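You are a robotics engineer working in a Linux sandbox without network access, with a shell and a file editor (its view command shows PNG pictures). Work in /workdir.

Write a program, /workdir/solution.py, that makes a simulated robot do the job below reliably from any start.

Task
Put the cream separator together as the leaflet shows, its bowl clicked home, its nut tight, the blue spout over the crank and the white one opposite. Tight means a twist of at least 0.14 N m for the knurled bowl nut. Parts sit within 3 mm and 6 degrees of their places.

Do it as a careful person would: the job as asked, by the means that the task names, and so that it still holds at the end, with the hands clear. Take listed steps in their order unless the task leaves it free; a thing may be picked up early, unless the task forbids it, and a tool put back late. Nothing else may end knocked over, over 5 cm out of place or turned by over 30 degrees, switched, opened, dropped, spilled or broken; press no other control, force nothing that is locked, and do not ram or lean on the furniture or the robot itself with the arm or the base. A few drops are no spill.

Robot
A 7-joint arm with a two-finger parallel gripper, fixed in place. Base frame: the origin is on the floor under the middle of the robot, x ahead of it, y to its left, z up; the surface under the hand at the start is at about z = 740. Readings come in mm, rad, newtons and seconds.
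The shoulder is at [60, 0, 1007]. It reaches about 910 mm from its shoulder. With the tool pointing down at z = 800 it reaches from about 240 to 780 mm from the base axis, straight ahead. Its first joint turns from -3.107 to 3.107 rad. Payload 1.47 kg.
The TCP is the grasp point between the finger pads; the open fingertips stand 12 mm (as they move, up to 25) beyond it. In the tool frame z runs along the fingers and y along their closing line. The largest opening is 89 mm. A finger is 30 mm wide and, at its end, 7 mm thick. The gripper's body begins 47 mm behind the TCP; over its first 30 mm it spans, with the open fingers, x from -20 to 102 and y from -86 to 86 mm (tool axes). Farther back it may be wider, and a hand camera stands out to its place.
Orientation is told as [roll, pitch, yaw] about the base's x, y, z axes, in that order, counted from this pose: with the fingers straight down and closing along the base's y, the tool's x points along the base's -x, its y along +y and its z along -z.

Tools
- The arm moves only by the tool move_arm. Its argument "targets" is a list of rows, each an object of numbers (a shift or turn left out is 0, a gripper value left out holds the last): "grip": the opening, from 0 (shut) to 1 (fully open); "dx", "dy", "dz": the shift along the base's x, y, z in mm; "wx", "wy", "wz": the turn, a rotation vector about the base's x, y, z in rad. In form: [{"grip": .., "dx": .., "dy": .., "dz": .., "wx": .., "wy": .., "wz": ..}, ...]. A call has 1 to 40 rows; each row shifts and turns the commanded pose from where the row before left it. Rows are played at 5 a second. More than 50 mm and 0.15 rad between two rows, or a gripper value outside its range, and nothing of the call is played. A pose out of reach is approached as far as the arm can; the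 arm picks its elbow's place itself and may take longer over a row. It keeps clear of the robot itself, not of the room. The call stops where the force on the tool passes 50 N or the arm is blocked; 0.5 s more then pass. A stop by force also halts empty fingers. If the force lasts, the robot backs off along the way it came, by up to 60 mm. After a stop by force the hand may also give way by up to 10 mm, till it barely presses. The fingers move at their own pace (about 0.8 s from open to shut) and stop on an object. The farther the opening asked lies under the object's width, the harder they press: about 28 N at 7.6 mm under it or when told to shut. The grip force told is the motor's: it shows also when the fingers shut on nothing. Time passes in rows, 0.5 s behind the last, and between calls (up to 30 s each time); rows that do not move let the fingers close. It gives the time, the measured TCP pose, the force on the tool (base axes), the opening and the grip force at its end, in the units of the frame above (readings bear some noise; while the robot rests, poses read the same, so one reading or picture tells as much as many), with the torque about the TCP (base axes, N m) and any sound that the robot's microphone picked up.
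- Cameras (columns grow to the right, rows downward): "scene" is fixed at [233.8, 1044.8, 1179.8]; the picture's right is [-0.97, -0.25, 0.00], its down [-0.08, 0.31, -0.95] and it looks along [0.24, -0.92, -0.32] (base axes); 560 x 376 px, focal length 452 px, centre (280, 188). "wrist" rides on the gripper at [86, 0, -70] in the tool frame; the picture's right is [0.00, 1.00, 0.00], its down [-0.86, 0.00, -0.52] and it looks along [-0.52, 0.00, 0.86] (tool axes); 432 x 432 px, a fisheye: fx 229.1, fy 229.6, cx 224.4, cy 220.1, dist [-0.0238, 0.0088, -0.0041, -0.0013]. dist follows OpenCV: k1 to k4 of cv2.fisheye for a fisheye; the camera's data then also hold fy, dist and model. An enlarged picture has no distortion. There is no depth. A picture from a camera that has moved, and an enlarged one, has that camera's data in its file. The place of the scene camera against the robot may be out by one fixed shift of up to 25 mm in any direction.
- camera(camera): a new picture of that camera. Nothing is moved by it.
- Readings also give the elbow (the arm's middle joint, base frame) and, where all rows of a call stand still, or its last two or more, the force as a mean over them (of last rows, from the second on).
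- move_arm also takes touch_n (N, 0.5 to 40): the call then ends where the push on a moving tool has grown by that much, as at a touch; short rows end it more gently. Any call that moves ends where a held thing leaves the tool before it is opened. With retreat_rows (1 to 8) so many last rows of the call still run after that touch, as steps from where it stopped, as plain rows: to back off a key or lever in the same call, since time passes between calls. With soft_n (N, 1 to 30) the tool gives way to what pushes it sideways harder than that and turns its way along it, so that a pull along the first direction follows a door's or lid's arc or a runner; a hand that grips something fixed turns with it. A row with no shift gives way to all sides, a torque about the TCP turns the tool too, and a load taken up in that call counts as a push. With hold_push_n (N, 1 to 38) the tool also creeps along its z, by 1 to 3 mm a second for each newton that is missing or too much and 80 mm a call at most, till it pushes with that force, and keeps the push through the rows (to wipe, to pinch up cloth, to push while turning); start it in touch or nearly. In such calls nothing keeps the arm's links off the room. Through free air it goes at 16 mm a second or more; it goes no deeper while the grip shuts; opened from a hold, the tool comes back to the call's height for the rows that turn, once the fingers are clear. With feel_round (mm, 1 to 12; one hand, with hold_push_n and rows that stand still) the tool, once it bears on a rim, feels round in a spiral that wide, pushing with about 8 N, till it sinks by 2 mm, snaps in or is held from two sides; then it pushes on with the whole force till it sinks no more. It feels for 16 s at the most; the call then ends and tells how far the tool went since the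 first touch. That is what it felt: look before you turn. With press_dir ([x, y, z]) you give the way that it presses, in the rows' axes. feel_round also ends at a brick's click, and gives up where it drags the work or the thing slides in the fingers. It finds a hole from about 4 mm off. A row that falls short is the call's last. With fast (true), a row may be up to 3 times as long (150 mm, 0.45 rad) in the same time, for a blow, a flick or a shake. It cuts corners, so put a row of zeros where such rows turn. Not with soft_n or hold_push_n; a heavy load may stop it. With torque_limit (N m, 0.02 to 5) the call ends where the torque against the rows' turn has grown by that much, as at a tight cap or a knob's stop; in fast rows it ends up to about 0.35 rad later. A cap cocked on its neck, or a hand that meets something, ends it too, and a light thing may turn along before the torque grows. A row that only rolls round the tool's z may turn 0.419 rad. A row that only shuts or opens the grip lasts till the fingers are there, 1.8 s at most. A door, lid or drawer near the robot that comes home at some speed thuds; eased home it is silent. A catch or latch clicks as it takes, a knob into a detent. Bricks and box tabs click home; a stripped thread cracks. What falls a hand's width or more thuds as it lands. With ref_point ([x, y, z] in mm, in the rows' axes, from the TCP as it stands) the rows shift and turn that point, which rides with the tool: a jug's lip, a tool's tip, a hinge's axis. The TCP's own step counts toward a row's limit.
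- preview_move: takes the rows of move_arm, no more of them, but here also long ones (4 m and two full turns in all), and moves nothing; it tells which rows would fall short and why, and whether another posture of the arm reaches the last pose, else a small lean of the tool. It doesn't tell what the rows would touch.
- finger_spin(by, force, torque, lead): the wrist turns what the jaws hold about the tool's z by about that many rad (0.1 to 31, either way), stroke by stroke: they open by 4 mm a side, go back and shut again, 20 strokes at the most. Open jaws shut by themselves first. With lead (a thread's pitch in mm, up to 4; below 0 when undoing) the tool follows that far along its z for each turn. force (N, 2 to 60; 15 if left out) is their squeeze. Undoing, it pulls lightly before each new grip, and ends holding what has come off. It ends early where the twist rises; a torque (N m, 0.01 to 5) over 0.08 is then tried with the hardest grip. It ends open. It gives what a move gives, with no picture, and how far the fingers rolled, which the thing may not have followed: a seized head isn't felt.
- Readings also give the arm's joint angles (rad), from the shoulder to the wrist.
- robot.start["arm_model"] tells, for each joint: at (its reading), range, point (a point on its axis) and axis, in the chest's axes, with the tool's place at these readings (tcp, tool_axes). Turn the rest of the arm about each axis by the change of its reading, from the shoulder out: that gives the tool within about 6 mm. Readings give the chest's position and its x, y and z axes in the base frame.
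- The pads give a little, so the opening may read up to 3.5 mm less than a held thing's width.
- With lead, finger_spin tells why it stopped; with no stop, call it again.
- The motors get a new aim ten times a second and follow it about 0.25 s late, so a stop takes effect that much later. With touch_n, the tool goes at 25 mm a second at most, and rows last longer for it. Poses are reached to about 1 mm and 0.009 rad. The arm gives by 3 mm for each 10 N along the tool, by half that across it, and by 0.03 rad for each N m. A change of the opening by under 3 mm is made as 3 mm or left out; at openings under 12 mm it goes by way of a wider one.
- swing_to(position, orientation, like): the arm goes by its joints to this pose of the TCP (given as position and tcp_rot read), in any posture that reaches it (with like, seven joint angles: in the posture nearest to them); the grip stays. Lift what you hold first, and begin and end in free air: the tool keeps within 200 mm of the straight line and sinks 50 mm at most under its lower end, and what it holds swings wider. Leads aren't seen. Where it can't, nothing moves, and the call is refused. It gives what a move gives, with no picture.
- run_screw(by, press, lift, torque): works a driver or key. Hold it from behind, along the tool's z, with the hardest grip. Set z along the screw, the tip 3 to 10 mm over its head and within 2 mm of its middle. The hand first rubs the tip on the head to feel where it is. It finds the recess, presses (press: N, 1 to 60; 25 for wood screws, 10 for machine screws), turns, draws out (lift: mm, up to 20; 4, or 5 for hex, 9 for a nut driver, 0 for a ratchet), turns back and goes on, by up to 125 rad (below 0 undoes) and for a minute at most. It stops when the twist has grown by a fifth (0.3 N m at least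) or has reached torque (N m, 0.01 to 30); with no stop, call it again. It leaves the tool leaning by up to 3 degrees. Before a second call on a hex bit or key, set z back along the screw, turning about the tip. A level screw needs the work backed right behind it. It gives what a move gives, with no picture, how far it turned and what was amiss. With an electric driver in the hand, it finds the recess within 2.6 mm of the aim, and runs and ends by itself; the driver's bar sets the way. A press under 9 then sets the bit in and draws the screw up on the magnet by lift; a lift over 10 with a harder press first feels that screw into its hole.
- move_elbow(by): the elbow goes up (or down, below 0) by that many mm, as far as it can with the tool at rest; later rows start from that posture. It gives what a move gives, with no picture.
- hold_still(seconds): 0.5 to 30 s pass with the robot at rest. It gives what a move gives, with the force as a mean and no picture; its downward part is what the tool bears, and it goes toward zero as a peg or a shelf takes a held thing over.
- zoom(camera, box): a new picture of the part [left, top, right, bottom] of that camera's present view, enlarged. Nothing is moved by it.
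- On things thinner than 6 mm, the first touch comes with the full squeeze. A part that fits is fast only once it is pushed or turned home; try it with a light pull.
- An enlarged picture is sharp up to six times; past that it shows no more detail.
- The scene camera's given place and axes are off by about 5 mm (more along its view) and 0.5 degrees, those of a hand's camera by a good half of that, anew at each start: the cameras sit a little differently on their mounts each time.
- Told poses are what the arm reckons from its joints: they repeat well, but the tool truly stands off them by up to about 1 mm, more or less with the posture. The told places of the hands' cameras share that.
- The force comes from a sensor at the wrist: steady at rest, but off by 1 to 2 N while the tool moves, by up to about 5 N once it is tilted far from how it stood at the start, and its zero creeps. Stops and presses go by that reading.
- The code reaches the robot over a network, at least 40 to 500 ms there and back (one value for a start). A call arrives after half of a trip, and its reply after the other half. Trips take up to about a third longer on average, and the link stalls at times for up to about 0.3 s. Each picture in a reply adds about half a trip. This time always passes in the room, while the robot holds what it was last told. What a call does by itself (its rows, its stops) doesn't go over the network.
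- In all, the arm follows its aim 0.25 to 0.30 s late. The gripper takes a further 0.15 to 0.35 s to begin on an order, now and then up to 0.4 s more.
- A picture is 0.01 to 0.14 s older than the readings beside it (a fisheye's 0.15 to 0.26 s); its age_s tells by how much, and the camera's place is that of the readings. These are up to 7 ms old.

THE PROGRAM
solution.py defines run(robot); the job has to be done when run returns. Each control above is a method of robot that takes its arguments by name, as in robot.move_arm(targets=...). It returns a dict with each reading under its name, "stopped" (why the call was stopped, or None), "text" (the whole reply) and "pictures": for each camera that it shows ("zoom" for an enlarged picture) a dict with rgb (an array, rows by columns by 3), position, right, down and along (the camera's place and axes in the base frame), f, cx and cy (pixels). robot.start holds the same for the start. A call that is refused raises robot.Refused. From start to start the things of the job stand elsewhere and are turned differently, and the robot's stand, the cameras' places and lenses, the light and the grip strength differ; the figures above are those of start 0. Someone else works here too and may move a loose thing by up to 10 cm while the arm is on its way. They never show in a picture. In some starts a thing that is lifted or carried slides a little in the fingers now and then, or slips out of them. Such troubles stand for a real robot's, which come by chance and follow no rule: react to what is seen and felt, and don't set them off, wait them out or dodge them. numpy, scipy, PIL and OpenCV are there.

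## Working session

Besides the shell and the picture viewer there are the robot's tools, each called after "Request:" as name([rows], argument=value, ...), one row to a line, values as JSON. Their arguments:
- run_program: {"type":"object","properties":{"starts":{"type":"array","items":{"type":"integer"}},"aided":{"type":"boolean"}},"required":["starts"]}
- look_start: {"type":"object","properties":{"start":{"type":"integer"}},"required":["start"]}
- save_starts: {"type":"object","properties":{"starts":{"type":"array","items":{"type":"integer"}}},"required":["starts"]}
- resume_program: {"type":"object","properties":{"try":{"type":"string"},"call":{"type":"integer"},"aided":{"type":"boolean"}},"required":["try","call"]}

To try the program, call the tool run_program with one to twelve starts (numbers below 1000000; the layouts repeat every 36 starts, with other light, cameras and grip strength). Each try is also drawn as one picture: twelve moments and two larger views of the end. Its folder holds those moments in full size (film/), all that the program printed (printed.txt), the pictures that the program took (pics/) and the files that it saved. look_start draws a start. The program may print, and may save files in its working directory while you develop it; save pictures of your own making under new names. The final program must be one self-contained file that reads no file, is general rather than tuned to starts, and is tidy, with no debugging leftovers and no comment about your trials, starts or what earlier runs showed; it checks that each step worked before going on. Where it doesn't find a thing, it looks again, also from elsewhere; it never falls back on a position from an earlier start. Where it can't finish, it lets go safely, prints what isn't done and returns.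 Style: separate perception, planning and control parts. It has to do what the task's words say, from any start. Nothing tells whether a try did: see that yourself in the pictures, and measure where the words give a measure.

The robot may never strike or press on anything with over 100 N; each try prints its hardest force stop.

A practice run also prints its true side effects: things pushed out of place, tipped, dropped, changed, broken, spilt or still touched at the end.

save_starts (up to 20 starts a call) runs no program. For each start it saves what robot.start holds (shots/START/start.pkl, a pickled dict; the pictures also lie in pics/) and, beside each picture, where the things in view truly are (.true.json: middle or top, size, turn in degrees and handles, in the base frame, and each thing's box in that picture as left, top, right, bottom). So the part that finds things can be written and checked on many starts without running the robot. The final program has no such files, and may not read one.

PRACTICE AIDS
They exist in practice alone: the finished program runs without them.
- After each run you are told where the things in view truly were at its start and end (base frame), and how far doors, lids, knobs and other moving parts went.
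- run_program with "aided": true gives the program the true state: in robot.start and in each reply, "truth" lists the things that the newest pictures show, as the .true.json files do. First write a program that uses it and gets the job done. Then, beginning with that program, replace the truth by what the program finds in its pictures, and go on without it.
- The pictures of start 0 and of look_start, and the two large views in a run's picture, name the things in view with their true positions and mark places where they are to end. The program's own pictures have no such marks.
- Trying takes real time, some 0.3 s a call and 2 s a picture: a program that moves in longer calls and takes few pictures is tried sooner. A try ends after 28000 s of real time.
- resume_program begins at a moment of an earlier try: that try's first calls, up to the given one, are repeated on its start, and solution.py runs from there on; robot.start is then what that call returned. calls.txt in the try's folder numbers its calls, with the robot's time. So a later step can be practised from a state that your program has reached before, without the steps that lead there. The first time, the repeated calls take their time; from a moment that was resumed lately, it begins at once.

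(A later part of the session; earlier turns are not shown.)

```bash
cd /workdir; cat dev/src/40_survey.py dev/src/45_closeup.py
```

```text
# ======================================================================== perception: finding things on the table

Thing = namedtuple("Thing", "kind pose score", defaults=(1.0,))

LEAST_SCORE, FAIR_SCORE, SURE_SCORE = 0.14, 0.23, 0.3


def work_area(step):
    """Places on the table that the arm can serve."""
    x, y = np.meshgrid(np.arange(300, 960, step), np.arange(-720, 760, step))
    return np.c_[x.ravel(), y.ravel(), np.full(x.size, TABLE_Z)]


def learn_wood(picture):
    """Notes the commonest tint over the work area, which is the bare table's."""
    places = work_area(6.0)
    places = places[picture.shows(places) & (places[:, 0] > 340) & (np.abs(places[:, 1]) < 560)]
    tints = sample(picture.tints(), picture.project(places))
    warm = tints[(tints[:, 0] - tints[:, 1] > 0.15) & (tints[:, 2] > 4.2)]
    if len(warm) > 300:
        picture.rig.woods.append(np.median(warm, axis=0))


def near_edge(pictures):
    """The x of the table's near edge: there alone all views show a step in colour."""
    x, y = np.meshgrid(np.arange(150.0, 460, 2), np.arange(-500.0, 500, 10))
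    places, steps, counts = np.dstack([x, y, np.full(x.shape, TABLE_Z)]), 0, 20
    for picture in pictures:
        tone, seen = sample(picture.tone, picture.project(places)), picture.shows(places)
        seen = seen[:, 4:] & seen[:, :-4]
        steps += (np.minimum(np.linalg.norm(tone[:, 4:] - tone[:, :-4], axis=2), 2.0) * seen).sum(0)
        counts += seen.sum(0)
    return float(x[0, 2 + np.argmax(steps / counts)])


def dot(radius):
    return cv2.getStructuringElement(cv2.MORPH_ELLIPSE, (2 * radius + 1, 2 * radius + 1))


class Ground:
    """A map of the table's top: where bare wood shows, and how far each place is from what stands
    round the parts (the walls, the leaflet, a jug). As an obstacle, all that counts as high."""

    STEP = 4.0
    CORNER = np.array([0.0, -1000.0])

    def __init__(self, pictures):
        x, y = np.meshgrid(*(self.CORNER[k] + self.STEP * np.arange(n) for k, n in enumerate((290, 500))))
        self.places = np.dstack([x, y, np.full(x.shape, TABLE_Z)])
        wood = np.max([picture.shows(self.places) * sample(picture.colour("wood"), picture.project(self.places))
                       for picture in pictures], axis=0)
        self.bare = cv2.medianBlur(np.uint8(wood > 0.5), 5)
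        blocks = cv2.morphologyEx(cv2.morphologyEx(1 - self.bare, cv2.MORPH_CLOSE, dot(3)), cv2.MORPH_OPEN, dot(10))
        _, labels, sizes, _ = cv2.connectedComponentsWithStats(blocks)
        large = blocks * (sizes[labels, cv2.CC_STAT_AREA] * self.STEP ** 2 > 200 ** 2)
        self.inland = self.STEP * cv2.distanceTransform(1 - large, cv2.DIST_L2, 5)
        self.edge, self.room, self.rack = near_edge(pictures), None, None

    def at(self, field, points):
        return sample(field, (points[..., :2] - self.CORNER) / self.STEP)

    def over_rack(self, places):
        """Which places lie over the rack's board."""
        if self.rack is None:
            return np.zeros(len(places), bool)
        board, pose = self.rack
        return np.all(np.abs(pose.inverse().apply(places)[:, :2]) < board.half[:2], axis=1)

    def openness(self, place, radius):
        """How well a place suits a part of this radius (up to 1): there is bare wood round it, unlike round a drawing."""
        circle = (radius + 16) * np.array([level(a) for a in np.arange(24) * math.pi / 12])
        wood = self.at(np.float32(self.bare), place + circle).mean()
        inland = self.at(self.inland, place[None])[0] > 10
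        return float(min(1, 0.3 + 2 * wood) * (1 if inland else 0.6) * (1 if place[0] > self.edge else 0.4))

    def fence_off(self, things):
        """Takes as taboo whatever is neither bare wood, nor one of the things, nor the robot's own side."""
        free = (self.bare > 0) | ((self.places[..., 0] < 400) & (np.abs(self.places[..., 1]) < 520))
        for thing in things:
            reach = SHAPES[thing.kind].radius + (40 if thing.kind == "body" else 15)
            free |= np.linalg.norm((self.places - middle_of(thing))[..., :2], axis=2) < reach
        taboo = cv2.morphologyEx(np.uint8(~free), cv2.MORPH_OPEN, dot(4))
        self.room = self.STEP * (cv2.distanceTransform(1 - taboo, cv2.DIST_L2, 5)
                                 - 0.3 * cv2.distanceTransform(taboo, cv2.DIST_L2, 5))

    def distance(self, points):
        return self.at(self.room, points)


def rack_under(things):
    """The board that the discs and the plug wait on, as an obstacle."""
    (x, y), (length, width), degrees = cv2.minAreaRect(np.float32([thing.pose.p[:2] for thing in things]))
    return Block(length + 82, width + 82, RACK_HEIGHT), Pose([x, y, TABLE_Z], turn(UP * math.radians(degrees)))


def resting(kind, R, floor, place):
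    """The pose of a part that is turned by R and rests at the floor's height, its middle over this place."""
    middle = R @ [0, 0, SHAPES[kind].height / 2]
    return Pose([place[0] - middle[0], place[1] - middle[1], floor + SHAPES[kind].lowest(R)], R)


def middle_of(thing):
    return thing.pose.apply([0, 0, SHAPES[thing.kind].height / 2])


def floor_under(thing):
    return thing.pose.p[2] - SHAPES[thing.kind].lowest(thing.pose.R)


def pieces_of(thing):
    """A set of points round the thing itself, and one round each of its attachments."""
    pieces = [(SHAPES[thing.kind], Pose([0, 0, 0])), *model_of(thing.kind).attachments]
    return [(thing.pose @ at).apply(shape.skin()) for shape, at in pieces]


def tilts(angles, count):
    """Turns that tilt an upright part by each of the angles, in so many directions."""
    return [turn(angle * level(2 * math.pi * k / count))
            for angle in angles for k in range(1 if angle in (0, math.pi) else count)]


def search(kind, turns, pictures, places):
    """Tries a part resting on each of the places in each of these turns; gives the best few."""
    shape, found, peaks = STANDING[kind], [], []
    cells = np.floor(places[:, :2] / 70).astype(int) @ [1000, 1]
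    for cell in np.unique(cells):
        members = places[cells == cell]
        middle = members.mean(0)
        found += [best_shift(shape, resting(kind, R, middle[2], middle), members - middle, pictures, 3.0) for R in turns]
    for pose, score in sorted(found, key=lambda entry: -entry[1]):
        if score > 0.04 and len(peaks) < 14 and all(apart(pose.p, other.pose.p) > 15 for other in peaks):
            pose, score = best_shift(shape, pose, square(6, 1.0), pictures, 1.0)
            if pose.tilt > 0.01:
                pose, _ = fit(shape, pose, pictures, [3, 3, 2, 0.1, 0.1, 0], 3.0)
                pose, score = best_shift(shape, pose, square(1, 1.0), pictures, 1.0)
            peaks.append(Thing(kind, pose, score))
    return peaks


def find_turn(thing, pictures):
    """The thing with its crank or tube turned as the pictures show, and how clearly they show it."""
    marks, upright = MARKED[thing.kind], Pose(thing.pose.p, turn_onto(UP, thing.pose.axis))

    def clearness(angle):
        pose = upright @ Pose([0, 0, 0], turn(UP * angle))
        return float(np.mean([match(shape, pose @ at, np.zeros((1, 3)), pictures, 1.0)[0][0]
                              + contrast(shape, pose @ at, pictures) for shape, at in marks.attachments]))

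    angle = max(np.radians(np.arange(0, 360, 0.5)), key=clearness)
    return thing._replace(pose=upright @ Pose([0, 0, 0], turn(UP * angle))), clearness(angle)


def with_turn(thing, pictures):
    return find_turn(thing, pictures)[0] if thing.kind in MARKED else thing


def overlap(a, b):
    return apart(middle_of(a), middle_of(b)) < max(SHAPES[a.kind].radius, SHAPES[b.kind].radius)


def choose(candidates, wanted, known, least):
    """The best candidates that overlap neither each other nor known things, as many of a kind as are wanted."""
    chosen = []
    for thing in sorted(candidates, key=lambda thing: -thing.score):
        room = wanted[thing.kind] - sum(other.kind == thing.kind for other in chosen)
        if room > 0 and thing.score > least and not any(overlap(thing, other) for other in chosen + known):
            chosen.append(thing)
    return chosen


def survey(pictures, ground, wanted, known=(), mistakes=(), astray=False):
    """Finds the wanted things (a count for each kind) in the pictures, beside those that are known. Till it is
    clearly seen, a part is looked for as it waits, then leaning on something, and if it is astray also fallen over
    or propped up anyhow. A find counts for less where a close look has proved one like it to be a mistake."""
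    def finds(kind, turns, spots):
        for thing in search(kind, turns, pictures, spots):
            doubts = sum(other.kind == kind and apart(other.pose.p, thing.pose.p) < 15 for other in mistakes)
            weight = 0.7 ** doubts * ground.openness(middle_of(thing), SHAPES[kind].radius)
            yield thing._replace(score=thing.score * weight)

    def beside(spots, things):
        for thing in things:
            spots = spots[np.linalg.norm((spots - middle_of(thing))[:, :2], axis=1) > SHAPES[thing.kind].radius + 8]
        return spots

    def directions(kind):
        return max(16, int(SHAPES[kind].height / 2.2))

    known, candidates = list(known), []
    if astray:
        pictures = [picture.without([points for thing in known for points in pieces_of(thing)]) for picture in pictures]
    places = beside(work_area(5.0), known)
    places = places[np.any([picture.shows(places) for picture in pictures], axis=0)]
    floor = places[(ground.at(ground.inland, places) > 20) & (places[:, 0] > ground.edge + 25)]
    floor = floor + np.outer(ground.over_rack(floor), UP * RACK_HEIGHT)
    for kind in wanted:
        for spots in [places + UP * REST_HEIGHT.get(kind, 0)] + [floor] * astray:
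            candidates += finds(kind, tilts([0], 1), spots)
    for fallen in (False, True)[:1 + astray]:
        sure = [thing for thing in choose(candidates, wanted, known, SURE_SCORE) if thing.pose.tilt < 0.01]
        for kind in wanted - Counter([thing.kind for thing in sure]):
            if fallen and kind in FALLEN_TILTS:
                candidates += finds(kind, tilts(FALLEN_TILTS[kind], directions(kind)), beside(floor, sure))
            elif not fallen and kind not in ("body", "plug") and (astray or kind not in REST_HEIGHT):
                candidates += finds(kind, tilts([0, 0.32] + [0.65] * astray, 10), beside(floor, sure))
    fair = choose(candidates, wanted, known, FAIR_SCORE)
    for kind in wanted - Counter([thing.kind for thing in fair]):
        if astray and kind in FALLEN_TILTS:
            candidates += finds(kind, tilts(PROPPED_TILTS, directions(kind)), beside(floor, fair))
    return [with_turn(thing, pictures) for thing in choose(candidates, wanted, known, LEAST_SCORE)]


def is_in_doubt(thing, pictures):
    """Whether the pictures show the place of a thing that was never clearly seen, or show it without the thing."""
    edge, _, count = match(STANDING[thing.kind], thing.pose, square(3, 1.0), pictures, 1.0)
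    return count.max() > 0.7 and (thing.score < FAIR_SCORE or edge.max() < 0.5 * min(thing.score, 0.4))


# ======================================================================== perception: close looks

CLEAR_TUBE = 0.8


def by_score(thing):
    return thing.score


def is_clear(thing):
    """Whether enough of a thing's edges were found to trust its pose; the nut's knurl blurs its own."""
    return thing.score > (0.36 if thing.kind == "nut" else 0.55)


class Fitter:
    """Fits one part's shape to some pictures, within a slack of so many mm (for each axis) and rad."""

    def __init__(self, kind, pictures, shapes=STANDING):
        self.kind, self.shape, self.pictures = kind, shapes[kind], pictures

    def refined(self, pose, shift, tilt, reach=1.5):
        return Thing(self.kind, *fit(self.shape, pose, self.pictures, [*shift, tilt, tilt, 0], reach))

    def polished(self, thing, shift, tilt):
        """Rims that lie side by side can trap a fit, so it is begun anew from all round while that makes it clearer."""
        for _ in range(4):
            middle = Pose(middle_of(thing), thing.pose.R)
            sight = unit(middle.p - self.pictures[0].camera.p)
            steps = [1.5 * axis for axis in np.eye(3)] + [1.5 * sight, 3.5 * sight]
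            moves = [Pose(sign * step * np.sign(shift)) for step in steps for sign in (-1, 1)]
            moves += [middle @ Pose([0, 0, 0], R) @ middle.inverse() for R in tilts([tilt], 4) if tilt]
            other = max((self.refined(move @ thing.pose, shift, tilt) for move in moves), key=by_score)
            thing, gain = max(thing, other, key=by_score), other.score - thing.score
            if gain < 0.01:
                break
        return thing

    def best_of(self, poses, shifts, tolerance, shift, tilt):
        """Tries the poses under all the shifts and gives the clearest fit that the first, or the likeliest few, lead to."""
        tries = sorted((best_shift(self.shape, pose, shifts, self.pictures, tolerance) for pose in poses),
                       key=lambda entry: -entry[1])
        starts = poses[:1] + [pose for pose, score in tries[:4] if score > 0.1]
        best = max((self.refined(pose, shift, tilt) for pose in starts), key=by_score)
        return self.polished(best, shift, tilt) if tries[0][1] > 0.1 else best._replace(score=0.0)


def locate(thing, pictures):
    """A thing at rest, as it is seen near the pose where it is believed to be. One view tells little of a slight
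    tilt, so the thing is taken to stand upright on the table or its holder where that fits as well."""
    fitter, propped = Fitter(thing.kind, pictures), thing.pose.tilt > 0.005
    plain = thing.pose.R if is_fallen(thing.pose) else turn_onto(thing.pose.axis, UP) @ thing.pose.R
    found = fitter.best_of([thing.pose], square(10, 1.0), 0.7, [2, 2, 2 * propped], 0.05 * propped)
    if found.score < 0.7 and (thing.kind != "nut" or not is_clear(found)):
        poses = [resting(thing.kind, R @ plain, floor_under(thing), middle_of(thing))
                 for R in tilts((0, 0.1, 0.22, 0.36), 10)]
        sight = middle_of(thing) - pictures[0].camera.p
        shifts = np.vstack([square(12, 1.5) + rise * sight / sight[2] for rise in (-7, 0, 7)])
        other = fitter.best_of(poses, shifts, 1.0, [2, 2, 2], 0.06)
        found = other if other.score > found.score + 0.1 else found
    if found.score < 0.7 and math.pi in FALLEN_TILTS.get(thing.kind, []) and math.sin(thing.pose.tilt) < 0.4:
        poses = [resting(thing.kind, R @ turn([math.pi, 0, 0]) @ plain, floor_under(thing), middle_of(thing))
                 for R in tilts((0, 0.15, 0.3), 8)]
        other = fitter.best_of(poses, square(12, 1.5), 1.0, [2, 2, 2], 0.06)
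        found = other if other.score > found.score + 0.1 else found
    if 0.005 < found.pose.tilt < 0.25:
        for floor in {TABLE_Z, TABLE_Z + REST_HEIGHT.get(thing.kind, 0)}:
            if abs(floor_under(found) - floor) < 8:
                upright = Pose([*middle_of(found)[:2], floor], plain)
                other = fitter.best_of([upright], square(12, 1.0), 0.7, [2, 2, 0], 0)
                found = other if other.score > found.score - 0.06 else found
    if thing.kind in MARKED and is_clear(found):
        turned, clearness = find_turn(found, pictures)
        found = turned if clearness > CLEAR_TUBE else found
    return found


def locate_tipped_ring(ring, pictures):
    """The ring once it has been pushed off its stand at one side."""
    poses = [resting("ring", R, TABLE_Z, ring.pose.p) for R in tilts((0, 0.2, 0.3, 0.4), 12)]
    poses += [Pose(ring.pose.p + UP * 1.5, R) for R in tilts((0.07,), 8)] + [ring.pose]
    return Fitter("ring", pictures).best_of(poses, square(24, 1.5), 1.0, [2, 2, 2], 0.06)


def rib_bearing(ring, picture):
    """The bearing of a rib of the ring's stand: the ribs' wood is redder than the table's."""
    angles = np.radians(np.arange(0, 360, 2.0))
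    redness = picture.tints()[..., 0] - picture.tints()[..., 1]
    eye, votes = picture.camera.p - ring.pose.p, np.zeros(len(angles))
    for radius, height in ((28, 0), (29.3, 0), (35, -3), (35, -6), (35, -9)):
        spots = np.c_[radius * np.cos(angles), radius * np.sin(angles), np.full(len(angles), height)]
        sight = spots[:, None] + np.arange(1, 30, 0.5)[:, None] * unit(eye - spots)[:, None]
        seen = RING_ON_STAND.distance(sight.reshape(-1, 3)).reshape(len(spots), -1).min(1) > 0.4
        seen &= picture.shows(ring.pose.p + spots)
        values = sample(redness, picture.project(ring.pose.p + spots))
        sides = np.maximum(np.roll(values, 6), np.roll(values, -6))
        votes += np.clip(values - sides, -0.05, 0.15) * (seen & np.roll(seen, 6) & np.roll(seen, -6))
    votes = sum(np.roll(votes.reshape(4, -1).sum(0), k) for k in range(-2, 3))
    return float(angles[votes.argmax()])


def locate_held(held, picture):
    """A part's pose in the tool's frame. It is looked for where it was, then wherever it may have slid;
    the farther that is, the clearer it has to be."""
    def worth(thing):
        return thing.score - 0.03 * min(np.linalg.norm(middle_of(thing) - middle_of(believed)), 4)

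    fitter, believed = Fitter(held.kind, [picture], SHAPES), held._replace(pose=picture.tool @ held.pose)
    found = fitter.refined(believed.pose, [0.7, 0.7, 0.7], 0.012, 0.5)
    if found.score < held.score - 0.04:
        pads = Pose([0, 0, finger_reach(picture.gap) - 5])
        swings = [[0, angle, 0] for angle in (0, 0.06, -0.06, 0.13, -0.13, 0.22, -0.22, 0.35, -0.35)]
        swings += [[angle, 0, 0] for angle in (0.04, -0.04, 0.1, -0.1, 0.17, -0.17, 0.26, -0.26)]
        poses = [picture.tool @ pads.turned(turn(swing)) @ pads.inverse() @ held.pose for swing in swings]
        slides = lattice(np.arange(-12, 13), [-1.5, 0, 1.5], np.arange(-10, 17)) @ picture.tool.R.T
        found = max(found, fitter.polished(found, [2, 2, 2], 0.04),
                    fitter.best_of(poses, slides, 0.7, [2, 2, 2], 0.04), key=worth)
    return found._replace(pose=picture.tool.inverse() @ found.pose)


def locate_on_machine(kind, seat, pictures):
    """A part on the machine's axis: on its seat, or else caught higher up or askew. A spout has to show its tube."""
    fitter = Fitter(kind, pictures)
    found = fitter.best_of([seat], lattice([-1, 0, 1], [-1, 0, 1], np.arange(-1, 2.1, 0.5)), 0.5, [1, 1, 1.5], 0.03)
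    if found.score < 0.65 or not is_home(found, seat):
        poses = [seat.turned(R) for R in tilts((0, 0.1, 0.22), 8)]
        shifts = lattice(np.arange(-6, 7, 1.5), np.arange(-6, 7, 1.5), np.arange(-1, 16, 1.5))
        higher = fitter.best_of([seat], lattice([-1, 0, 1], [-1, 0, 1], np.arange(2, 70)), 0.7, [2, 2, 2], 0.05)
        for other in (higher, fitter.best_of(poses, shifts, 1.0, [2, 2, 2], 0.06)):
            found = other if other.score > found.score + 0.08 else found
    if kind in MARKED and is_clear(found):
        found, clearness = find_turn(found, pictures)
        found = found._replace(score=found.score * (clearness > CLEAR_TUBE))
    return found


def is_home(thing, seat):
    """Whether a part sits well within the 3 mm and 6 degrees that the job allows."""
    offset = seat.inverse() @ thing.pose
    turned = abs(bearing(offset.R[:, 0])) if thing.kind in MARKED else 0.0
    play, tilt = (1.4, 0.035) if thing.kind in ("disc", "ring") else (2.0, 0.06)
    return abs(offset.p[2]) < play and apart(middle_of(thing), seat.p) < 2.4 and offset.tilt < tilt and turned < 0.045


def lies_between(thing, low, high):
    """Whether a part is home on a seat that may be anywhere between these two."""
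    return is_home(thing, Pose([*low.p[:2], np.clip(thing.pose.p[2], low.p[2], high.p[2])], low.R))


class Scene:
    """What is known of the table: the machine, the parts on it, those that lie about, and what is in the way."""

    def __init__(self, body, pictures):
        self.body, self.machine, self.ground = body, body.pose, Ground(pictures)
        self.loose, self.mounted, self.mistakes, self.pegs, self.stand = [], [], [], [], None
        self.update(pictures)
        self.ground.fence_off(self.loose + [body])

    def update(self, pictures, astray=False):
        """Drops the parts that new pictures leave in doubt, and looks in them for all that are missing."""
        self.loose = [thing for thing in self.loose if not is_in_doubt(thing, pictures)]
        self.loose += survey(pictures, self.ground, self.missing(), self.loose + [self.body], self.mistakes, astray)
        self.note_rack()

    def is_waiting(self, thing):
        """Whether a part sits level on its peg, in its socket or on its stand."""
        height = thing.pose.p[2] - TABLE_Z - REST_HEIGHT.get(thing.kind, math.inf)
        astray = thing.kind == "ring" and self.ground.over_rack(thing.pose.p[None])[0]
        return abs(height) < 3.5 and thing.pose.tilt < 0.15 and not astray

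    def note_rack(self):
        """Places the rack by the parts that wait on it, unless its known pegs account for them."""
        waiting = [thing for thing in self.loose if self.is_waiting(thing) and thing.kind != "ring"]
        if sum(all(apart(thing.pose.p, peg.p) > 12 for peg in self.pegs) for thing in waiting) > 1:
            self.pegs, self.ground.rack = [Pose([*thing.pose.p[:2], TABLE_Z]) for thing in waiting], rack_under(waiting)

    def missing(self):
        return Counter(ORDER) - Counter(thing.kind for thing in self.loose + self.mounted)

    def is_sure_of(self, kind):
        return not self.missing()[kind] and all(thing.score > FAIR_SCORE for thing in self.loose if thing.kind == kind)

    def next_of(self, kind):
        """The loose part of this kind that lies nearest to the machine, or None."""
        return min((thing for thing in self.loose if thing.kind == kind),
                   key=lambda thing: apart(thing.pose.p, self.machine.p), default=None)

    def forget(self, thing):
        self.loose = [other for other in self.loose if other is not thing]

    def strike_out(self, thing):
        """Forgets a find that has led to nothing, and trusts the next one like it less."""
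        self.forget(thing)
        self.mistakes.append(thing)

    def seat(self, kind):
        """Where the next part of this kind belongs."""
        height = SEATS[kind].home + DISC_PITCH * sum(thing.kind == kind for thing in self.mounted)
        return self.machine @ Pose(UP * height, turn(UP * SEATS[kind].turn))

    def top(self):
        """The height of the highest thing on the table, which is the machine with what is on it."""
        return max(thing.pose.p[2] + SHAPES[thing.kind].height for thing in self.loose + self.mounted + [self.body])

    def obstacles(self, but=None):
        """All that the hand keeps clear of, but for a thing that it is after and the peg or stand that bears it."""
        things = [thing for thing in self.loose + self.mounted + [self.body] if thing is not but]
        holders = [(PEG, peg) for peg in self.pegs] + [(STAND, self.stand)] * bool(self.stand)
        return ([(OUTLINES.get(thing.kind, SHAPES[thing.kind]), thing.pose) for thing in things]
                + [(shape, pose) for shape, pose in holders if not but or apart(pose.p, but.pose.p) > 0.8 * shape.radius]
                + [self.ground.rack] * bool(self.ground.rack) + [(self.ground, Pose([0, 0, 0]))])
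```

```bash
cd /workdir; cat dev/src/10_geometry.py dev/src/20_models.py
```

```text
import copy
import math
import time
from collections import Counter, namedtuple

import cv2
import numpy as np
from scipy.spatial.transform import Rotation

# ======================================================================== geometry
# Lengths are in mm, angles in rad, forces in N; places are in the robot's base frame.

UP = np.array([0.0, 0.0, 1.0])
TOOL_DOWN = np.diag([-1.0, 1.0, -1.0])


def turn(vector):
    return Rotation.from_rotvec(vector).as_matrix()


def turn_vector(matrix):
    return Rotation.from_matrix(matrix).as_rotvec()


def unit(v):
    return v / np.maximum(np.linalg.norm(v, axis=-1, keepdims=True), 1e-9)


def level(angle):
    """The horizontal unit vector of this bearing."""
    return np.array([math.cos(angle), math.sin(angle), 0.0])


def bearing(v):
    return math.atan2(v[1], v[0])


def wrap(angle):
    return (angle + math.pi) % (2 * math.pi) - math.pi


def apart(a, b):
    """The horizontal distance between two places."""
    return math.hypot(a[0] - b[0], a[1] - b[1])


def turn_onto(a, b):
    """The least rotation that brings the unit vector a onto b."""
    axis = np.cross(a, b)
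    if np.linalg.norm(axis) < 1e-9 and a @ b < 0:
        axis = np.cross(a, [0.6, 0.8, 0.0])
    return turn(unit(axis) * math.atan2(np.linalg.norm(np.cross(a, b)), a @ b))


def lattice(xs, ys, zs):
    """All points with these coordinates."""
    return np.stack(np.meshgrid(xs, ys, zs), -1).reshape(-1, 3).astype(float)


class Pose:
    """A rigid placement: the origin p and the axes R (as columns)."""

    def __init__(self, p, R=None):
        self.p = np.array(p, float)
        self.R = np.eye(3) if R is None else np.array(R, float)

    def __matmul__(self, other):
        return Pose(self.p + self.R @ other.p, self.R @ other.R)

    def inverse(self):
        return Pose(-self.R.T @ self.p, self.R.T)

    def apply(self, points):
        return np.asarray(points, float) @ self.R.T + self.p

    def shifted(self, by):
        return Pose(self.p + by, self.R)

    def turned(self, rotation):
        """The same place with the axes turned by a rotation of the base frame."""
        return Pose(self.p, rotation @ self.R)

    @property
    def axis(self):
        return self.R[:, 2]

    @property
    def tilt(self):
        return math.acos(np.clip(self.R[2, 2], -1, 1))


def tool_axes(heading):
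    """The tool pointing down, with its x (the camera's side) along this bearing."""
    return turn(UP * (heading + math.pi)) @ TOOL_DOWN


def lean(toward, angle):
    """The rotation that swings downward fingers toward this bearing."""
    return turn(-angle * level(toward + math.pi / 2))


# ======================================================================== the things

class Shape:
    """A turned part. Its profile runs from the foot up the outside and down the inside, as rows
    (radius, height, rim, colour of the face that follows); a rim shows as no edge (0), as a sharp one (1),
    only at its far side (2) or only from below (3). Attachments are other shapes fixed to it, each with its pose."""

    def __init__(self, rows, attachments=()):
        self.profile = np.array([row[:2] for row in rows] + [rows[0][:2]], float)
        self.rims = [row[:3] for row in rows if row[2]]
        self.colours = [row[3] for row in rows]
        self.attachments = attachments
        self.radius, self.height = self.profile.max(0)

    def hides(self, points, eye):
        """Which points the part itself hides from the eye (all in the part's frame)."""
        start, along = self.profile[:-1], np.diff(self.profile, axis=0)
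        length = np.linalg.norm(along, axis=1)
        along = along / length[:, None]
        nr, nz = along[:, 1] + 1e-4, -along[:, 0]
        p, d = points[:, None], unit(eye - points)[:, None]
        h = nr * start[:, 0] + nz * (start[:, 1] - p[..., 2])
        a = nr ** 2 * (d[..., :2] ** 2).sum(-1) - (nz * d[..., 2]) ** 2 + 1e-18
        b = nr ** 2 * (p[..., :2] * d[..., :2]).sum(-1) + h * nz * d[..., 2]
        c = nr ** 2 * (p[..., :2] ** 2).sum(-1) - h ** 2
        root = np.sqrt(np.maximum(b * b - a * c, 0))
        hidden = np.zeros(len(points), bool)
        for t in ((root - b) / a, (-root - b) / a):
            hit = p + t[..., None] * d
            r, z = np.hypot(hit[..., 0], hit[..., 1]) - start[:, 0], hit[..., 2] - start[:, 1]
            s = r * along[:, 0] + z * along[:, 1]
            hidden |= ((t > 0.8) & (s >= 0) & (s <= length) & (np.abs(r * nr + z * nz) < 0.02)).any(1)
        return hidden

    def edges(self, eye, step):
        """Points and tangents along the rims and the side outlines that the eye sees."""
        points, tangents = [np.zeros((0, 3))], [np.zeros((0, 3))]
        for r, z, rim in self.rims:
            a = np.linspace(0, 2 * math.pi, int(np.clip(2 * math.pi * r / step, 16, 180 / step)), endpoint=False)
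            a = a[(rim == 1) | (rim == 2) & (np.cos(a - bearing(eye)) < 0) | (rim == 3) & (eye[2] < z)]
            points.append(np.c_[r * np.cos(a), r * np.sin(a), np.full(len(a), z)])
            tangents.append(np.c_[-np.sin(a), np.cos(a), 0 * a])
        for (r0, z0), (r1, z1) in zip(self.profile[:-1], self.profile[1:]):
            if z1 - z0 < 5 or min(r0, r1) == 0:
                continue
            cosine = (r0 + (eye[2] - z0) * (r1 - r0) / (z1 - z0)) / max(math.hypot(eye[0], eye[1]), 1e-6)
            if abs(cosine) < 0.9:
                count = int(np.clip((z1 - z0) / step * math.hypot(*unit(eye)[:2]), 1, 24))
                share = (np.arange(count)[:, None] + 0.5) / count
                for side in (-1, 1):
                    out = level(bearing(eye) + side * math.acos(cosine))
                    low, high = r0 * out + z0 * UP, r1 * out + z1 * UP
                    points.append(low + share * (high - low))
                    tangents.append(np.tile(unit(high - low), (count, 1)))
        for shape, pose in self.attachments:
            p, t = shape.edges(pose.inverse().apply(eye), step)
            points.append(pose.apply(p))
            tangents.append(t @ pose.R.T)
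        points, tangents = np.vstack(points), np.vstack(tangents)
        seen = ~self.hides(points, eye)
        return points[seen], tangents[seen]

    def patches(self, eye):
        """Points spread over the coloured faces that the eye sees, by colour."""
        found = {}
        for (r0, z0), (r1, z1), colour in zip(self.profile[:-1], self.profile[1:], self.colours):
            if colour:
                i = np.arange(12)
                share = 0.2 + 0.6 * i / 11
                r = r0 + share * (r1 - r0)
                points = np.c_[r * np.cos(2.4 * i), r * np.sin(2.4 * i), z0 + share * (z1 - z0)]
                found.setdefault(colour, []).append(points)
        for shape, pose in self.attachments:
            for colour, points in shape.patches(pose.inverse().apply(eye)).items():
                found.setdefault(colour, []).append(pose.apply(points))
        found = {colour: np.vstack(points) for colour, points in found.items()}
        found = {colour: points[~self.hides(points, eye)] for colour, points in found.items()}
        return {colour: points for colour, points in found.items() if len(points)}

    def surface(self):
        """Points spread evenly over all faces, by colour; a face that names none counts to the first."""
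        along, angles = np.diff(self.profile, axis=0), 2.4 * np.arange(48)
        areas = np.cumsum(np.r_[0, np.linalg.norm(along, axis=1) * (self.profile[:-1, 0] + along[:, 0] / 2)])
        shares = areas[-1] * (np.arange(48) + 0.5) / 48
        r, z = (np.interp(shares, areas, column) for column in self.profile.T)
        first = next(filter(None, self.colours))
        colours = np.array([self.colours[face] or first for face in np.searchsorted(areas, shares) - 1])
        return {colour: np.c_[r * np.cos(angles), r * np.sin(angles), z][colours == colour] for colour in set(colours)}

    def distance(self, points):
        """How far points (in the part's frame) lie from the part; below zero inside it."""
        start, along = self.profile[:-1], np.diff(self.profile, axis=0)
        offset = np.c_[np.hypot(points[:, 0], points[:, 1]), points[:, 2]][:, None] - start
        share = np.clip((offset * along).sum(2) / (along ** 2).sum(1), 0, 1)
        distance = np.linalg.norm(offset - share[..., None] * along, axis=2).min(1)
        across = offset[..., 1] / (along[:, 1] + 1e-9)
        crossings = ((across >= 0) & (across < 1) & (across * along[:, 0] > offset[..., 0])).sum(1)
        distance = np.where(crossings % 2, -distance, distance)
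        for shape, pose in self.attachments:
            distance = np.minimum(distance, shape.distance(pose.inverse().apply(points)))
        return distance

    def skin(self):
        """Points spread over the part's rims."""
        a = np.linspace(0, 2 * math.pi, 16, endpoint=False)
        points = [np.c_[r * np.cos(a), r * np.sin(a), np.full(16, z)] for r, z in self.profile[:-1] if r > 0]
        return np.vstack(points + [pose.apply(shape.skin()) for shape, pose in self.attachments])

    def lowest(self, R):
        """How far the part reaches under its origin when it is turned by R."""
        r, z = self.profile.T
        return float(np.max(r * math.hypot(R[2, 0], R[2, 1]) - z * R[2, 2]))


class Block:
    """A box that stands on its origin, as an obstacle."""

    def __init__(self, length, width, height):
        self.half = np.array([length, width, height]) / 2

    def distance(self, points):
        beyond = np.abs(points - UP * self.half[2]) - self.half
        return np.linalg.norm(np.maximum(beyond, 0), axis=1) + np.minimum(beyond.max(1), 0)


def rod(start, end, radii, colour):
    """An attachment: a plain rod between two points of a part."""
    start, end = np.array(start, float), np.array(end, float)
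    length = float(np.linalg.norm(end - start))
    shape = Shape([(0, 0, 0, None), (radii[0], 0, 0, colour), (radii[1], length, 0, None), (0, length, 0, None)])
    return shape, Pose(start, turn_onto(UP, unit(end - start)))


BOLT = Shape([(0, 0, 0, None), (4.5, 0, 0, None), (4.5, 1.5, 1, "steel"), (0, 1.5, 0, None)])
BODY_ROWS = [(0, 0, 0, None), (45, 0, 0, None), (45, 10, 0, None), (33, 30, 0, None), (33, 90, 0, None), (56, 107.5, 0, "red"),
             (56, 135, 1, None), (53.3, 135, 1, None), (52, 134, 0, "red"), (52, 115, 0, "red"), (11, 115, 0, None),
             (11, 123, 1, None), (5, 123, 0, None), (5, 139, 1, None), (3, 141, 1, None), (0, 141, 0, None)]
WHITE_ROWS = [(50, 0, 0, None), (51, 7.5, 0, None), (56, 7.5, 1, "white"), (56, 45.7, 1, "white"), (53, 46, 0, None),
              (51.9, 44.6, 1, None), (52, 29, 0, None), (48, 29, 0, "white"), (31.1, 47.4, 1, None),
              (31, 45, 0, None), (46, 27, 0, None), (46, 0, 0, None)]
BLUE_ROWS = [(50, 0, 0, None), (51, 7.5, 0, None), (56, 7.5, 1, "blue"), (56.1, 33, 1, None), (53.2, 33.2, 1, None),
             (52, 32, 1, "blue"), (52, 12, 0, None), (48, 12, 0, "blue"), (23.3, 29.4, 1, None), (23.2, 27, 0, None),
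             (46, 10, 0, None), (46, 0, 0, None)]
PLUG_ROWS = [(5.8, 22, 0, "amber"), (5.8, 88.5, 0, None), (10.9, 88.5, 1, "black"), (10.9, 100.5, 0, None),
             (10.4, 102.5, 2, None), (7, 104.5, 0, "black"), (0, 104.5, 0, None)]

SHAPES = {
    "body": Shape(BODY_ROWS),
    "base": Shape([(5.3, 0, 0, None), (36, 0, 1, None), (36, 10, 1, "steel"), (29.5, 10, 0, None),
                   (29.5, 14, 1, "steel"), (9, 14, 0, None), (9, 66, 1, None), (8, 67, 1, None), (4, 67, 0, None),
                   (4, 82, 0, None), (3, 83, 1, None), (0, 83, 0, None), (0, 19, 0, None), (5.3, 19, 0, None)]),
    "ring": Shape([(35, 0, 1, None), (35, 3, 1, "orange"), (30.1, 3, 1, None), (30.1, 0, 0, None)]),
    "carrier": Shape([(26, 0, 3, None), (26, 2.5, 1, "steel"), (16.5, 12, 1, "steel"), (12.5, 12, 0, None),
                      (12.5, 41.5, 0, None), (11.2, 44, 1, None), (9.5, 44, 1, None), (9.5, 0, 0, None)]),
    "disc": Shape([(27, 0, 3, None), (27, 1.5, 1, "steel"), (16.5, 12, 1, "steel"), (13.9, 12, 1, None),
                   (13.2, 11.2, 0, None), (13.2, 9.5, 3, None), (16, 9.5, 0, "steel"), (25.5, 0, 0, None)]),
    "top disc": Shape([(27, 0, 3, None), (27, 1.5, 1, "brass"), (16.5, 12, 1, None), (15.5, 12, 0, "brass"),
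                       (15.5, 25, 1, None), (13.1, 25, 1, None), (13.1, 9.5, 3, None), (16, 9.5, 0, "brass"),
                       (25.5, 0, 0, None)]),
    "hood": Shape([(34, 0, 1, None), (34, 31.6, 1, "steel"), (19.4, 46.1, 1, None), (19.4, 57.1, 1, "steel"),
                   (9.6, 57.1, 1, None), (9.6, 52, 0, None), (17, 52, 0, None), (17, 45, 0, None), (31, 31, 0, None),
                   (31, 0, 3, None)]),
    "nut": Shape([(12, 0, 3, None), (12, 2.5, 0, None), (15.7, 2.5, 1, "brass"), (15.7, 14.5, 1, "brass"),
                  (4.25, 14.5, 1, None), (4.25, 0, 3, "brass")]),
    "white spout": Shape(WHITE_ROWS),
    "blue spout": Shape(BLUE_ROWS),
    "chamber": Shape([(50, 0, 0, None), (51, 7, 0, None), (56, 7, 0, None), (56, 10.2, 1, "steel"),
                      (43.8, 10.2, 0, None), (43.8, 47.2, 1, None), (41, 47.2, 1, None), (40, 46.2, 1, None),
                      (40, 23.2, 0, "steel"), (2.7, 23.2, 1, None), (2.7, 20, 0, None), (46, 7, 0, None)]),
    "float": Shape([(0, 0, 0, "brass"), (30, 0, 0, None), (35, 2, 3, None), (35, 6.2, 1, "brass"), (6.5, 9, 0, None),
                    (6.5, 20.2, 1, None), (5.5, 21.2, 1, None), (0, 21.2, 0, None)]),
    "tank": Shape([(7, 0, 0, None), (39, 0, 0, None), (39, 8, 0, None), (46, 9, 0, None), (72.6, 39.2, 1, None),
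                   (79.3, 87, 1, None), (77.5, 88, 0, None), (75, 88, 1, "steel"), (69, 40, 0, "steel"),
                   (44, 12, 1, None), (10.9, 12, 0, None), (10.9, 32, 1, None), (7.9, 32, 1, None), (7, 30, 0, None)]),
    "plug": Shape([(0, 0, 0, None), (4.5, 0, 0, None), (5.8, 2, 1, None)] + PLUG_ROWS),
}

# The same things as they show while they stand in their places: a socket hides the plug's foot.
STANDING = dict(SHAPES, plug=Shape([(0, 22, 0, None)] + PLUG_ROWS))

# The same things with what shows how they are turned: the crank and the tubes lie along their x.
MARKED = {
    "body": Shape(BODY_ROWS, [(BOLT, Pose([x, y, 9.5])) for x in (-56, 56) for y in (-46, 46)]
                  + [rod((58, 0, 65), (84, 0, 65), (8, 8), "black")]),
    "white spout": Shape(WHITE_ROWS, [rod((58, 0, 33.7), (124, 0, 28.4), (9.3, 7.5), "white")]),
    "blue spout": Shape(BLUE_ROWS, [rod((58, 0, 20.8), (124, 0, 14.9), (7.45, 5.95), "blue")]),
}

# The same things with all that the hand has to keep clear of.
OUTLINES = dict(MARKED, body=Shape(BODY_ROWS, [(Block(140, 116, 11), Pose([0, 0, 0])),
                                               (Block(56, 60, 100), Pose([32, 0, 0])),
                                               (Block(30, 20, 76), Pose([72, 0, 0])),
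                                               (Block(50, 28, 32), Pose([108, 0, 0]))]))

# The ring on the round block that fills it; four ribs of that block bear the ring.
RING_ON_STAND = Shape([(0, -12, 0, None), (27, -12, 0, None), (27, 3, 0, None), (0, 3, 0, None)],
                      [(SHAPES["ring"], Pose([0, 0, 0]))])
STAND = Shape([(0, 0, 0, None), (35, 0, 0, None), (35, 12, 0, None), (27, 15, 0, None), (0, 15, 0, None)])
PEG = Shape([(0, 0, 0, None), (15, 0, 0, None), (15, 35, 0, None), (10, 41, 0, None), (0, 41, 0, None)])

# How high over the table a part's foot is while it waits on its peg or stand.
REST_HEIGHT = {"ring": 12.0, "disc": 25.0, "top disc": 25.0, "plug": 12.0}
RACK_HEIGHT = 12.0
TABLE_Z = 740.0

# The tilts at which a part comes to rest when it has fallen over on the open table, and when it lies against something.
FALLEN_TILTS = {"base": [1.99], "carrier": [1.9], "disc": [2.8, math.pi], "top disc": [2.03, math.pi],
                "hood": [1.57, 2.09, math.pi], "nut": [1.57, math.pi], "float": [2.67], "plug": [1.51]}
PROPPED_TILTS = [1.0, 1.3, 1.6, 1.9, 2.25, 2.6]

# The parts in the leaflet's order.
ORDER = (["base", "ring", "carrier"] + ["disc"] * 7
         + ["top disc", "hood", "nut", "white spout", "blue spout", "chamber", "float", "tank", "plug"])

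# Where a part belongs: the height of its foot over the table when it is home and when it first meets
# a close fit on its way down, its tube's turn from the crank, and how proud it stands till it is made fast.
Seat = namedtuple("Seat", "home entry turn proud", defaults=(0.0, 0.0))
SEATS = {
    "base": Seat(123.0, 141, proud=1.7),
    "ring": Seat(133.2, 140),
    "carrier": Seat(137.2, 190),
    "disc": Seat(140.0, 172),
    "top disc": Seat(160.8, 172),
    "hood": Seat(136.2, 143),
    "nut": Seat(194.0, 206, proud=7.4),
    "white spout": Seat(127.8, 136, turn=math.pi),
    "blue spout": Seat(166.0, 174),
    "chamber": Seat(192.0, 200),
    "float": Seat(214.7, 239),
    "tank": Seat(231.0, 239),
    "plug": Seat(243.2, 263),
}
DISC_PITCH = 3.0
THREAD_PITCH = 1.25


def is_fallen(pose):
    return pose.tilt > 0.9


def model_of(kind):
    return MARKED.get(kind, SHAPES[kind])
```

```bash
cd /workdir; cat dev/lib.py | head -80; cat dev/t_plan3.py; cat dev/res.py; ls runs | tail -5; grep -n "#64[0-9]\|GRASP" runs/070*/trace.txt | head -30
```

```text
import glob,pickle,json,time
for _f in sorted(glob.glob('/workdir/dev/src/[0-8]*.py')): exec(compile(open(_f).read(),_f,'exec'))
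from PIL import Image
np.set_printoptions(precision=2,suppress=True,linewidth=200)
def tile(ims,out='/tmp/m.png',cols=4,sc=1):
    ims=[cv2.resize(i,None,fx=sc,fy=sc,interpolation=cv2.INTER_AREA) for i in ims] if sc!=1 else ims
    H=max(i.shape[0] for i in ims);W=max(i.shape[1] for i in ims)
    M=np.zeros((H*((len(ims)+cols-1)//cols),W*cols,3),np.uint8)
    for k,i in enumerate(ims): M[k//cols*H:k//cols*H+i.shape[0],k%cols*W:k%cols*W+i.shape[1]]=i
    Image.fromarray(M).save(out)
def draw(pic,items,text=''):
    im=pic.rgb.copy()
    for k,(shape,pose) in enumerate(items):
        P,T=edge_model(shape,pose,pic,2.5)
        for (u,v) in pic.project(P[pic.shows(P)]): cv2.circle(im,(int(u*16),int(v*16)),12,[(0,255,0),(255,0,255),(0,255,255)][k%3],-1,cv2.LINE_AA,4)
    cv2.putText(im,text,(4,16),cv2.FONT_HERSHEY_SIMPLEX,0.5,(255,255,0),1,cv2.LINE_AA)
    return im
def loadlog(run,tag=None):
    log=pickle.load(open(f'/workdir/runs/{run}/log.pkl','rb')); rig=Rig()
    pics=[Picture(l['pic'],rig,Pose(l['p'],l['R']),l['gap']) for l in log]
    for p,l in zip(pics,log): p.place(); p.tag=l['tag']
    return rig,pics
def truth(s):
    T={}
    for f in glob.glob(f'/workdir/shots/{s%36}/pics/*.true.json'):
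        for t in json.load(open(f))['things']: T[(t['name'],tuple(t['centre']))]=t
    nm={'bowl ring':'ring','disc carrier':'carrier','separator disc':'disc','bowl hood':'hood','skim milk spout':'white spout','cream spout':'blue spout','float chamber':'chamber','milk float':'float','milk tank':'tank'}
    out=[]
    for t in T.values():
        c=np.array(t['centre']); n=nm.get(t['name'],t['name'])
        if 'spout' in n: c=c+34.5*level(math.radians(t['yaw']))*(1 if n[0]=='w' else -1)
        out.append((n,c,t))
    return out

def loadrun(run,prior=None):
    D=pickle.load(open(glob.glob(f'/workdir/runs/{run}*/log.pkl')[0],'rb')); rig=Rig(); pics=[]
    for l in D['log']:
        R=l['told'][1]
        d=dict(rgb=cv2.imdecode(l['jpg'],1),f=l['f'],cx=l['centre'][0]+.5,cy=l['centre'][1]+.5,position=l['told'][0],right=R[:,0],down=R[:,1],along=R[:,2])
        p=Picture(d,rig,Pose(*l['tool']),l['gap']); p.tag=l['tag']; p.n=l['n']; p.items=l.get('items',[]); pics.append(p)
    r=D['rig'][2]; rig.seat=Pose(*r['seat'][1:]); rig.woods=[v[1] for v in r['woods'][1]]; rig.offset=r['offset'][1]
    for p in pics: p.place()
    return rig,pics
import zlib
def loadstate(run,name):
    """scene, rig, model of a checkpoint"""
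    src=open('/workdir/dev/wrap.py').read(); g=globals()
    exec(src[src.index('def freeze'):src.index('STATES = {}')],g)
    st=pickle.loads(zlib.decompress(pickle.load(open(glob.glob(f'/workdir/runs/{run}*/log.pkl')[0],'rb'))['states'][name]))
    return thaw(st['job']['scene']),thaw(st['rig']),ArmModel(st['start0'])
"""Monte Carlo: is there a grasp for a late part anywhere round the machine?"""
exec(open('/workdir/dev/lib.py').read())
import sys
rng=np.random.default_rng(int(sys.argv[1]))
runs='056_start0 058_start37 058_start38 058_start39 058_start40 058_start41 058_start42 058_start43 062_start44 062_start45 062_start46 062_start47 062_start48 062_start49 056_start14 056_start15 056_start16 058_start17 058_start18 058_start19'.split()
for it in range(int(sys.argv[2])):
    run=runs[rng.integers(20)]; scene,rig,model=loadstate(run,'ready')
    kind=['float','chamber','float','tank','blue spout'][rng.integers(5)]
    for k in ORDER[:ORDER.index(kind)]:
        seat=scene.seat(k); scene.forget(scene.next_of(k)); scene.mounted.append(Thing(k,seat))
    th=scene.next_of(kind); scene.forget(th); obs=scene.obstacles()
    for _ in range(200):
        p=th.pose.p+rng.uniform(0,100)*level(rng.uniform(0,7))
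        t2=th._replace(pose=Pose(p,th.pose.R))
        pts=t2.pose.apply(model_of(kind).skin())
        if clearance(pts,obs[:-1])>8 and clearance(pts,obs[-1:])>0: break
    else: continue
    scene.loose.append(t2); seat=scene.seat(kind)
    g=plan_grasp(model,t2,grasps_for(model,t2),scene.obstacles(but=t2),(),lambda g,held:mounted_pose(model,held,seat))
    print(run,kind,scene.machine.p[:2].astype(int),(p-scene.machine.p)[:2].astype(int),'NONE' if g is None else 'ok tip %.2f'%g.tip,flush=True)
def experiment(job):
    job.arm.aim = job.arm.pose
    n = len(job.scene.mounted); kind = ORDER[n]
    job.scene.forget(job.scene.next_of(kind))
    job.recover(kind, job.scene.seat(kind), Lost(job.arm.pose.p))
    full(job, n + 1)
067_start54
067_start55
068_start52
069_start50
070_start55
7: #640 swing {} t1168 [523.0, 184.5, 1134.4] F [0.7, 0.3, 0.5] T [-0.05, 0.12, -0.01] gap 88.7 0.0 
8: #641 picture 1
11:GRASP plug FallenGrasp heading 5.56 (out 0.23) tip 0.90 side -1
12: #642 swing {} t1179 [660.1, 95.6, 1112.7] F [-0.2, 2.0, 0.3] T [-0.16, 0.01, -0.16] gap 88.7 0.1 
13: #643 move_ {'d': [0.0, 0.0, 0.0], 'g': 23.6} t1180 [659.9, 95.6, 1113.6] F [-0.3, 1.6, -0.1] T [-0.15, -0.03, -0.12] gap 23.5 0.1 mean force: [-0.08, 1.86, 0.06]
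14: #644 move_ {'d': [0.0, 0.0, -264.9]} t1183 [660.1, 95.7, 849.1] F [0.0, 2.1, 0.1] T [-0.19, 0.01, -0.18] gap 23.5 0.0 heard: thud
15: #645 picture 2
17:GRASP plug None
19: #646 move_ {'d': [0.0, 0.0, 264.9]} t1188 [659.8, 95.2, 1113.8] F [0.0, 1.8, 0.2] T [-0.15, 0.01, -0.16] gap 23.5 0.3 
20: #647 swing {} t1191 [533.2, 61.8, 1133.7] F [0.7, 0.7, 0.8] T [-0.1, 0.14, -0.04] gap 23.5 0.0 
21: #648 move_ {'d': [0.0, 0.0, 0.0], 'g': 88.8} t1193 [532.7, 61.8, 1133.6] F [0.4, 0.5, 0.5] T [-0.07, 0.07, -0.03] gap 88.4 0.1 mean force: [0.66, 0.63, 0.55]
22: #649 picture 3
26:GRASP plug FallenGrasp heading 5.55 (out 0.23) tip 0.90 side -1
32:GRASP plug None
93:GRASP plug FallenGrasp heading -0.71 (out 0.11) tip 0.72 side 1
100:GRASP plug FallenGrasp heading -0.72 (out 0.10) tip 0.72 side 1
139:GRASP plug FallenGrasp heading -0.72 (out 0.09) tip 0.90 side 1
192:GRASP plug FallenGrasp heading 5.60 (out -0.68) tip -0.45 side -1
199:GRASP plug FallenGrasp heading 5.60 (out -0.68) tip -0.45 side -1
242:GRASP plug FallenGrasp heading 5.60 (out -0.68) tip 0.18 side -1
292:GRASP plug FallenGrasp heading -1.41 (out -0.74) tip 0.99 side 1
298:GRASP plug None
327:GRASP plug FallenGrasp heading 4.86 (out -0.63) tip -0.09 side -1
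366:GRASP plug FallenGrasp heading -1.43 (out -0.74) tip 0.90 side 1
372:GRASP plug None
433:GRASP plug FallenGrasp heading -1.43 (out -0.76) tip 0.90 side 1
473:GRASP plug FallenGrasp heading -1.42 (out -0.74) tip 0.18 side 1
523:GRASP plug FallenGrasp heading -0.68 (out -0.68) tip 0.90 side 1
529:GRASP plug None
```

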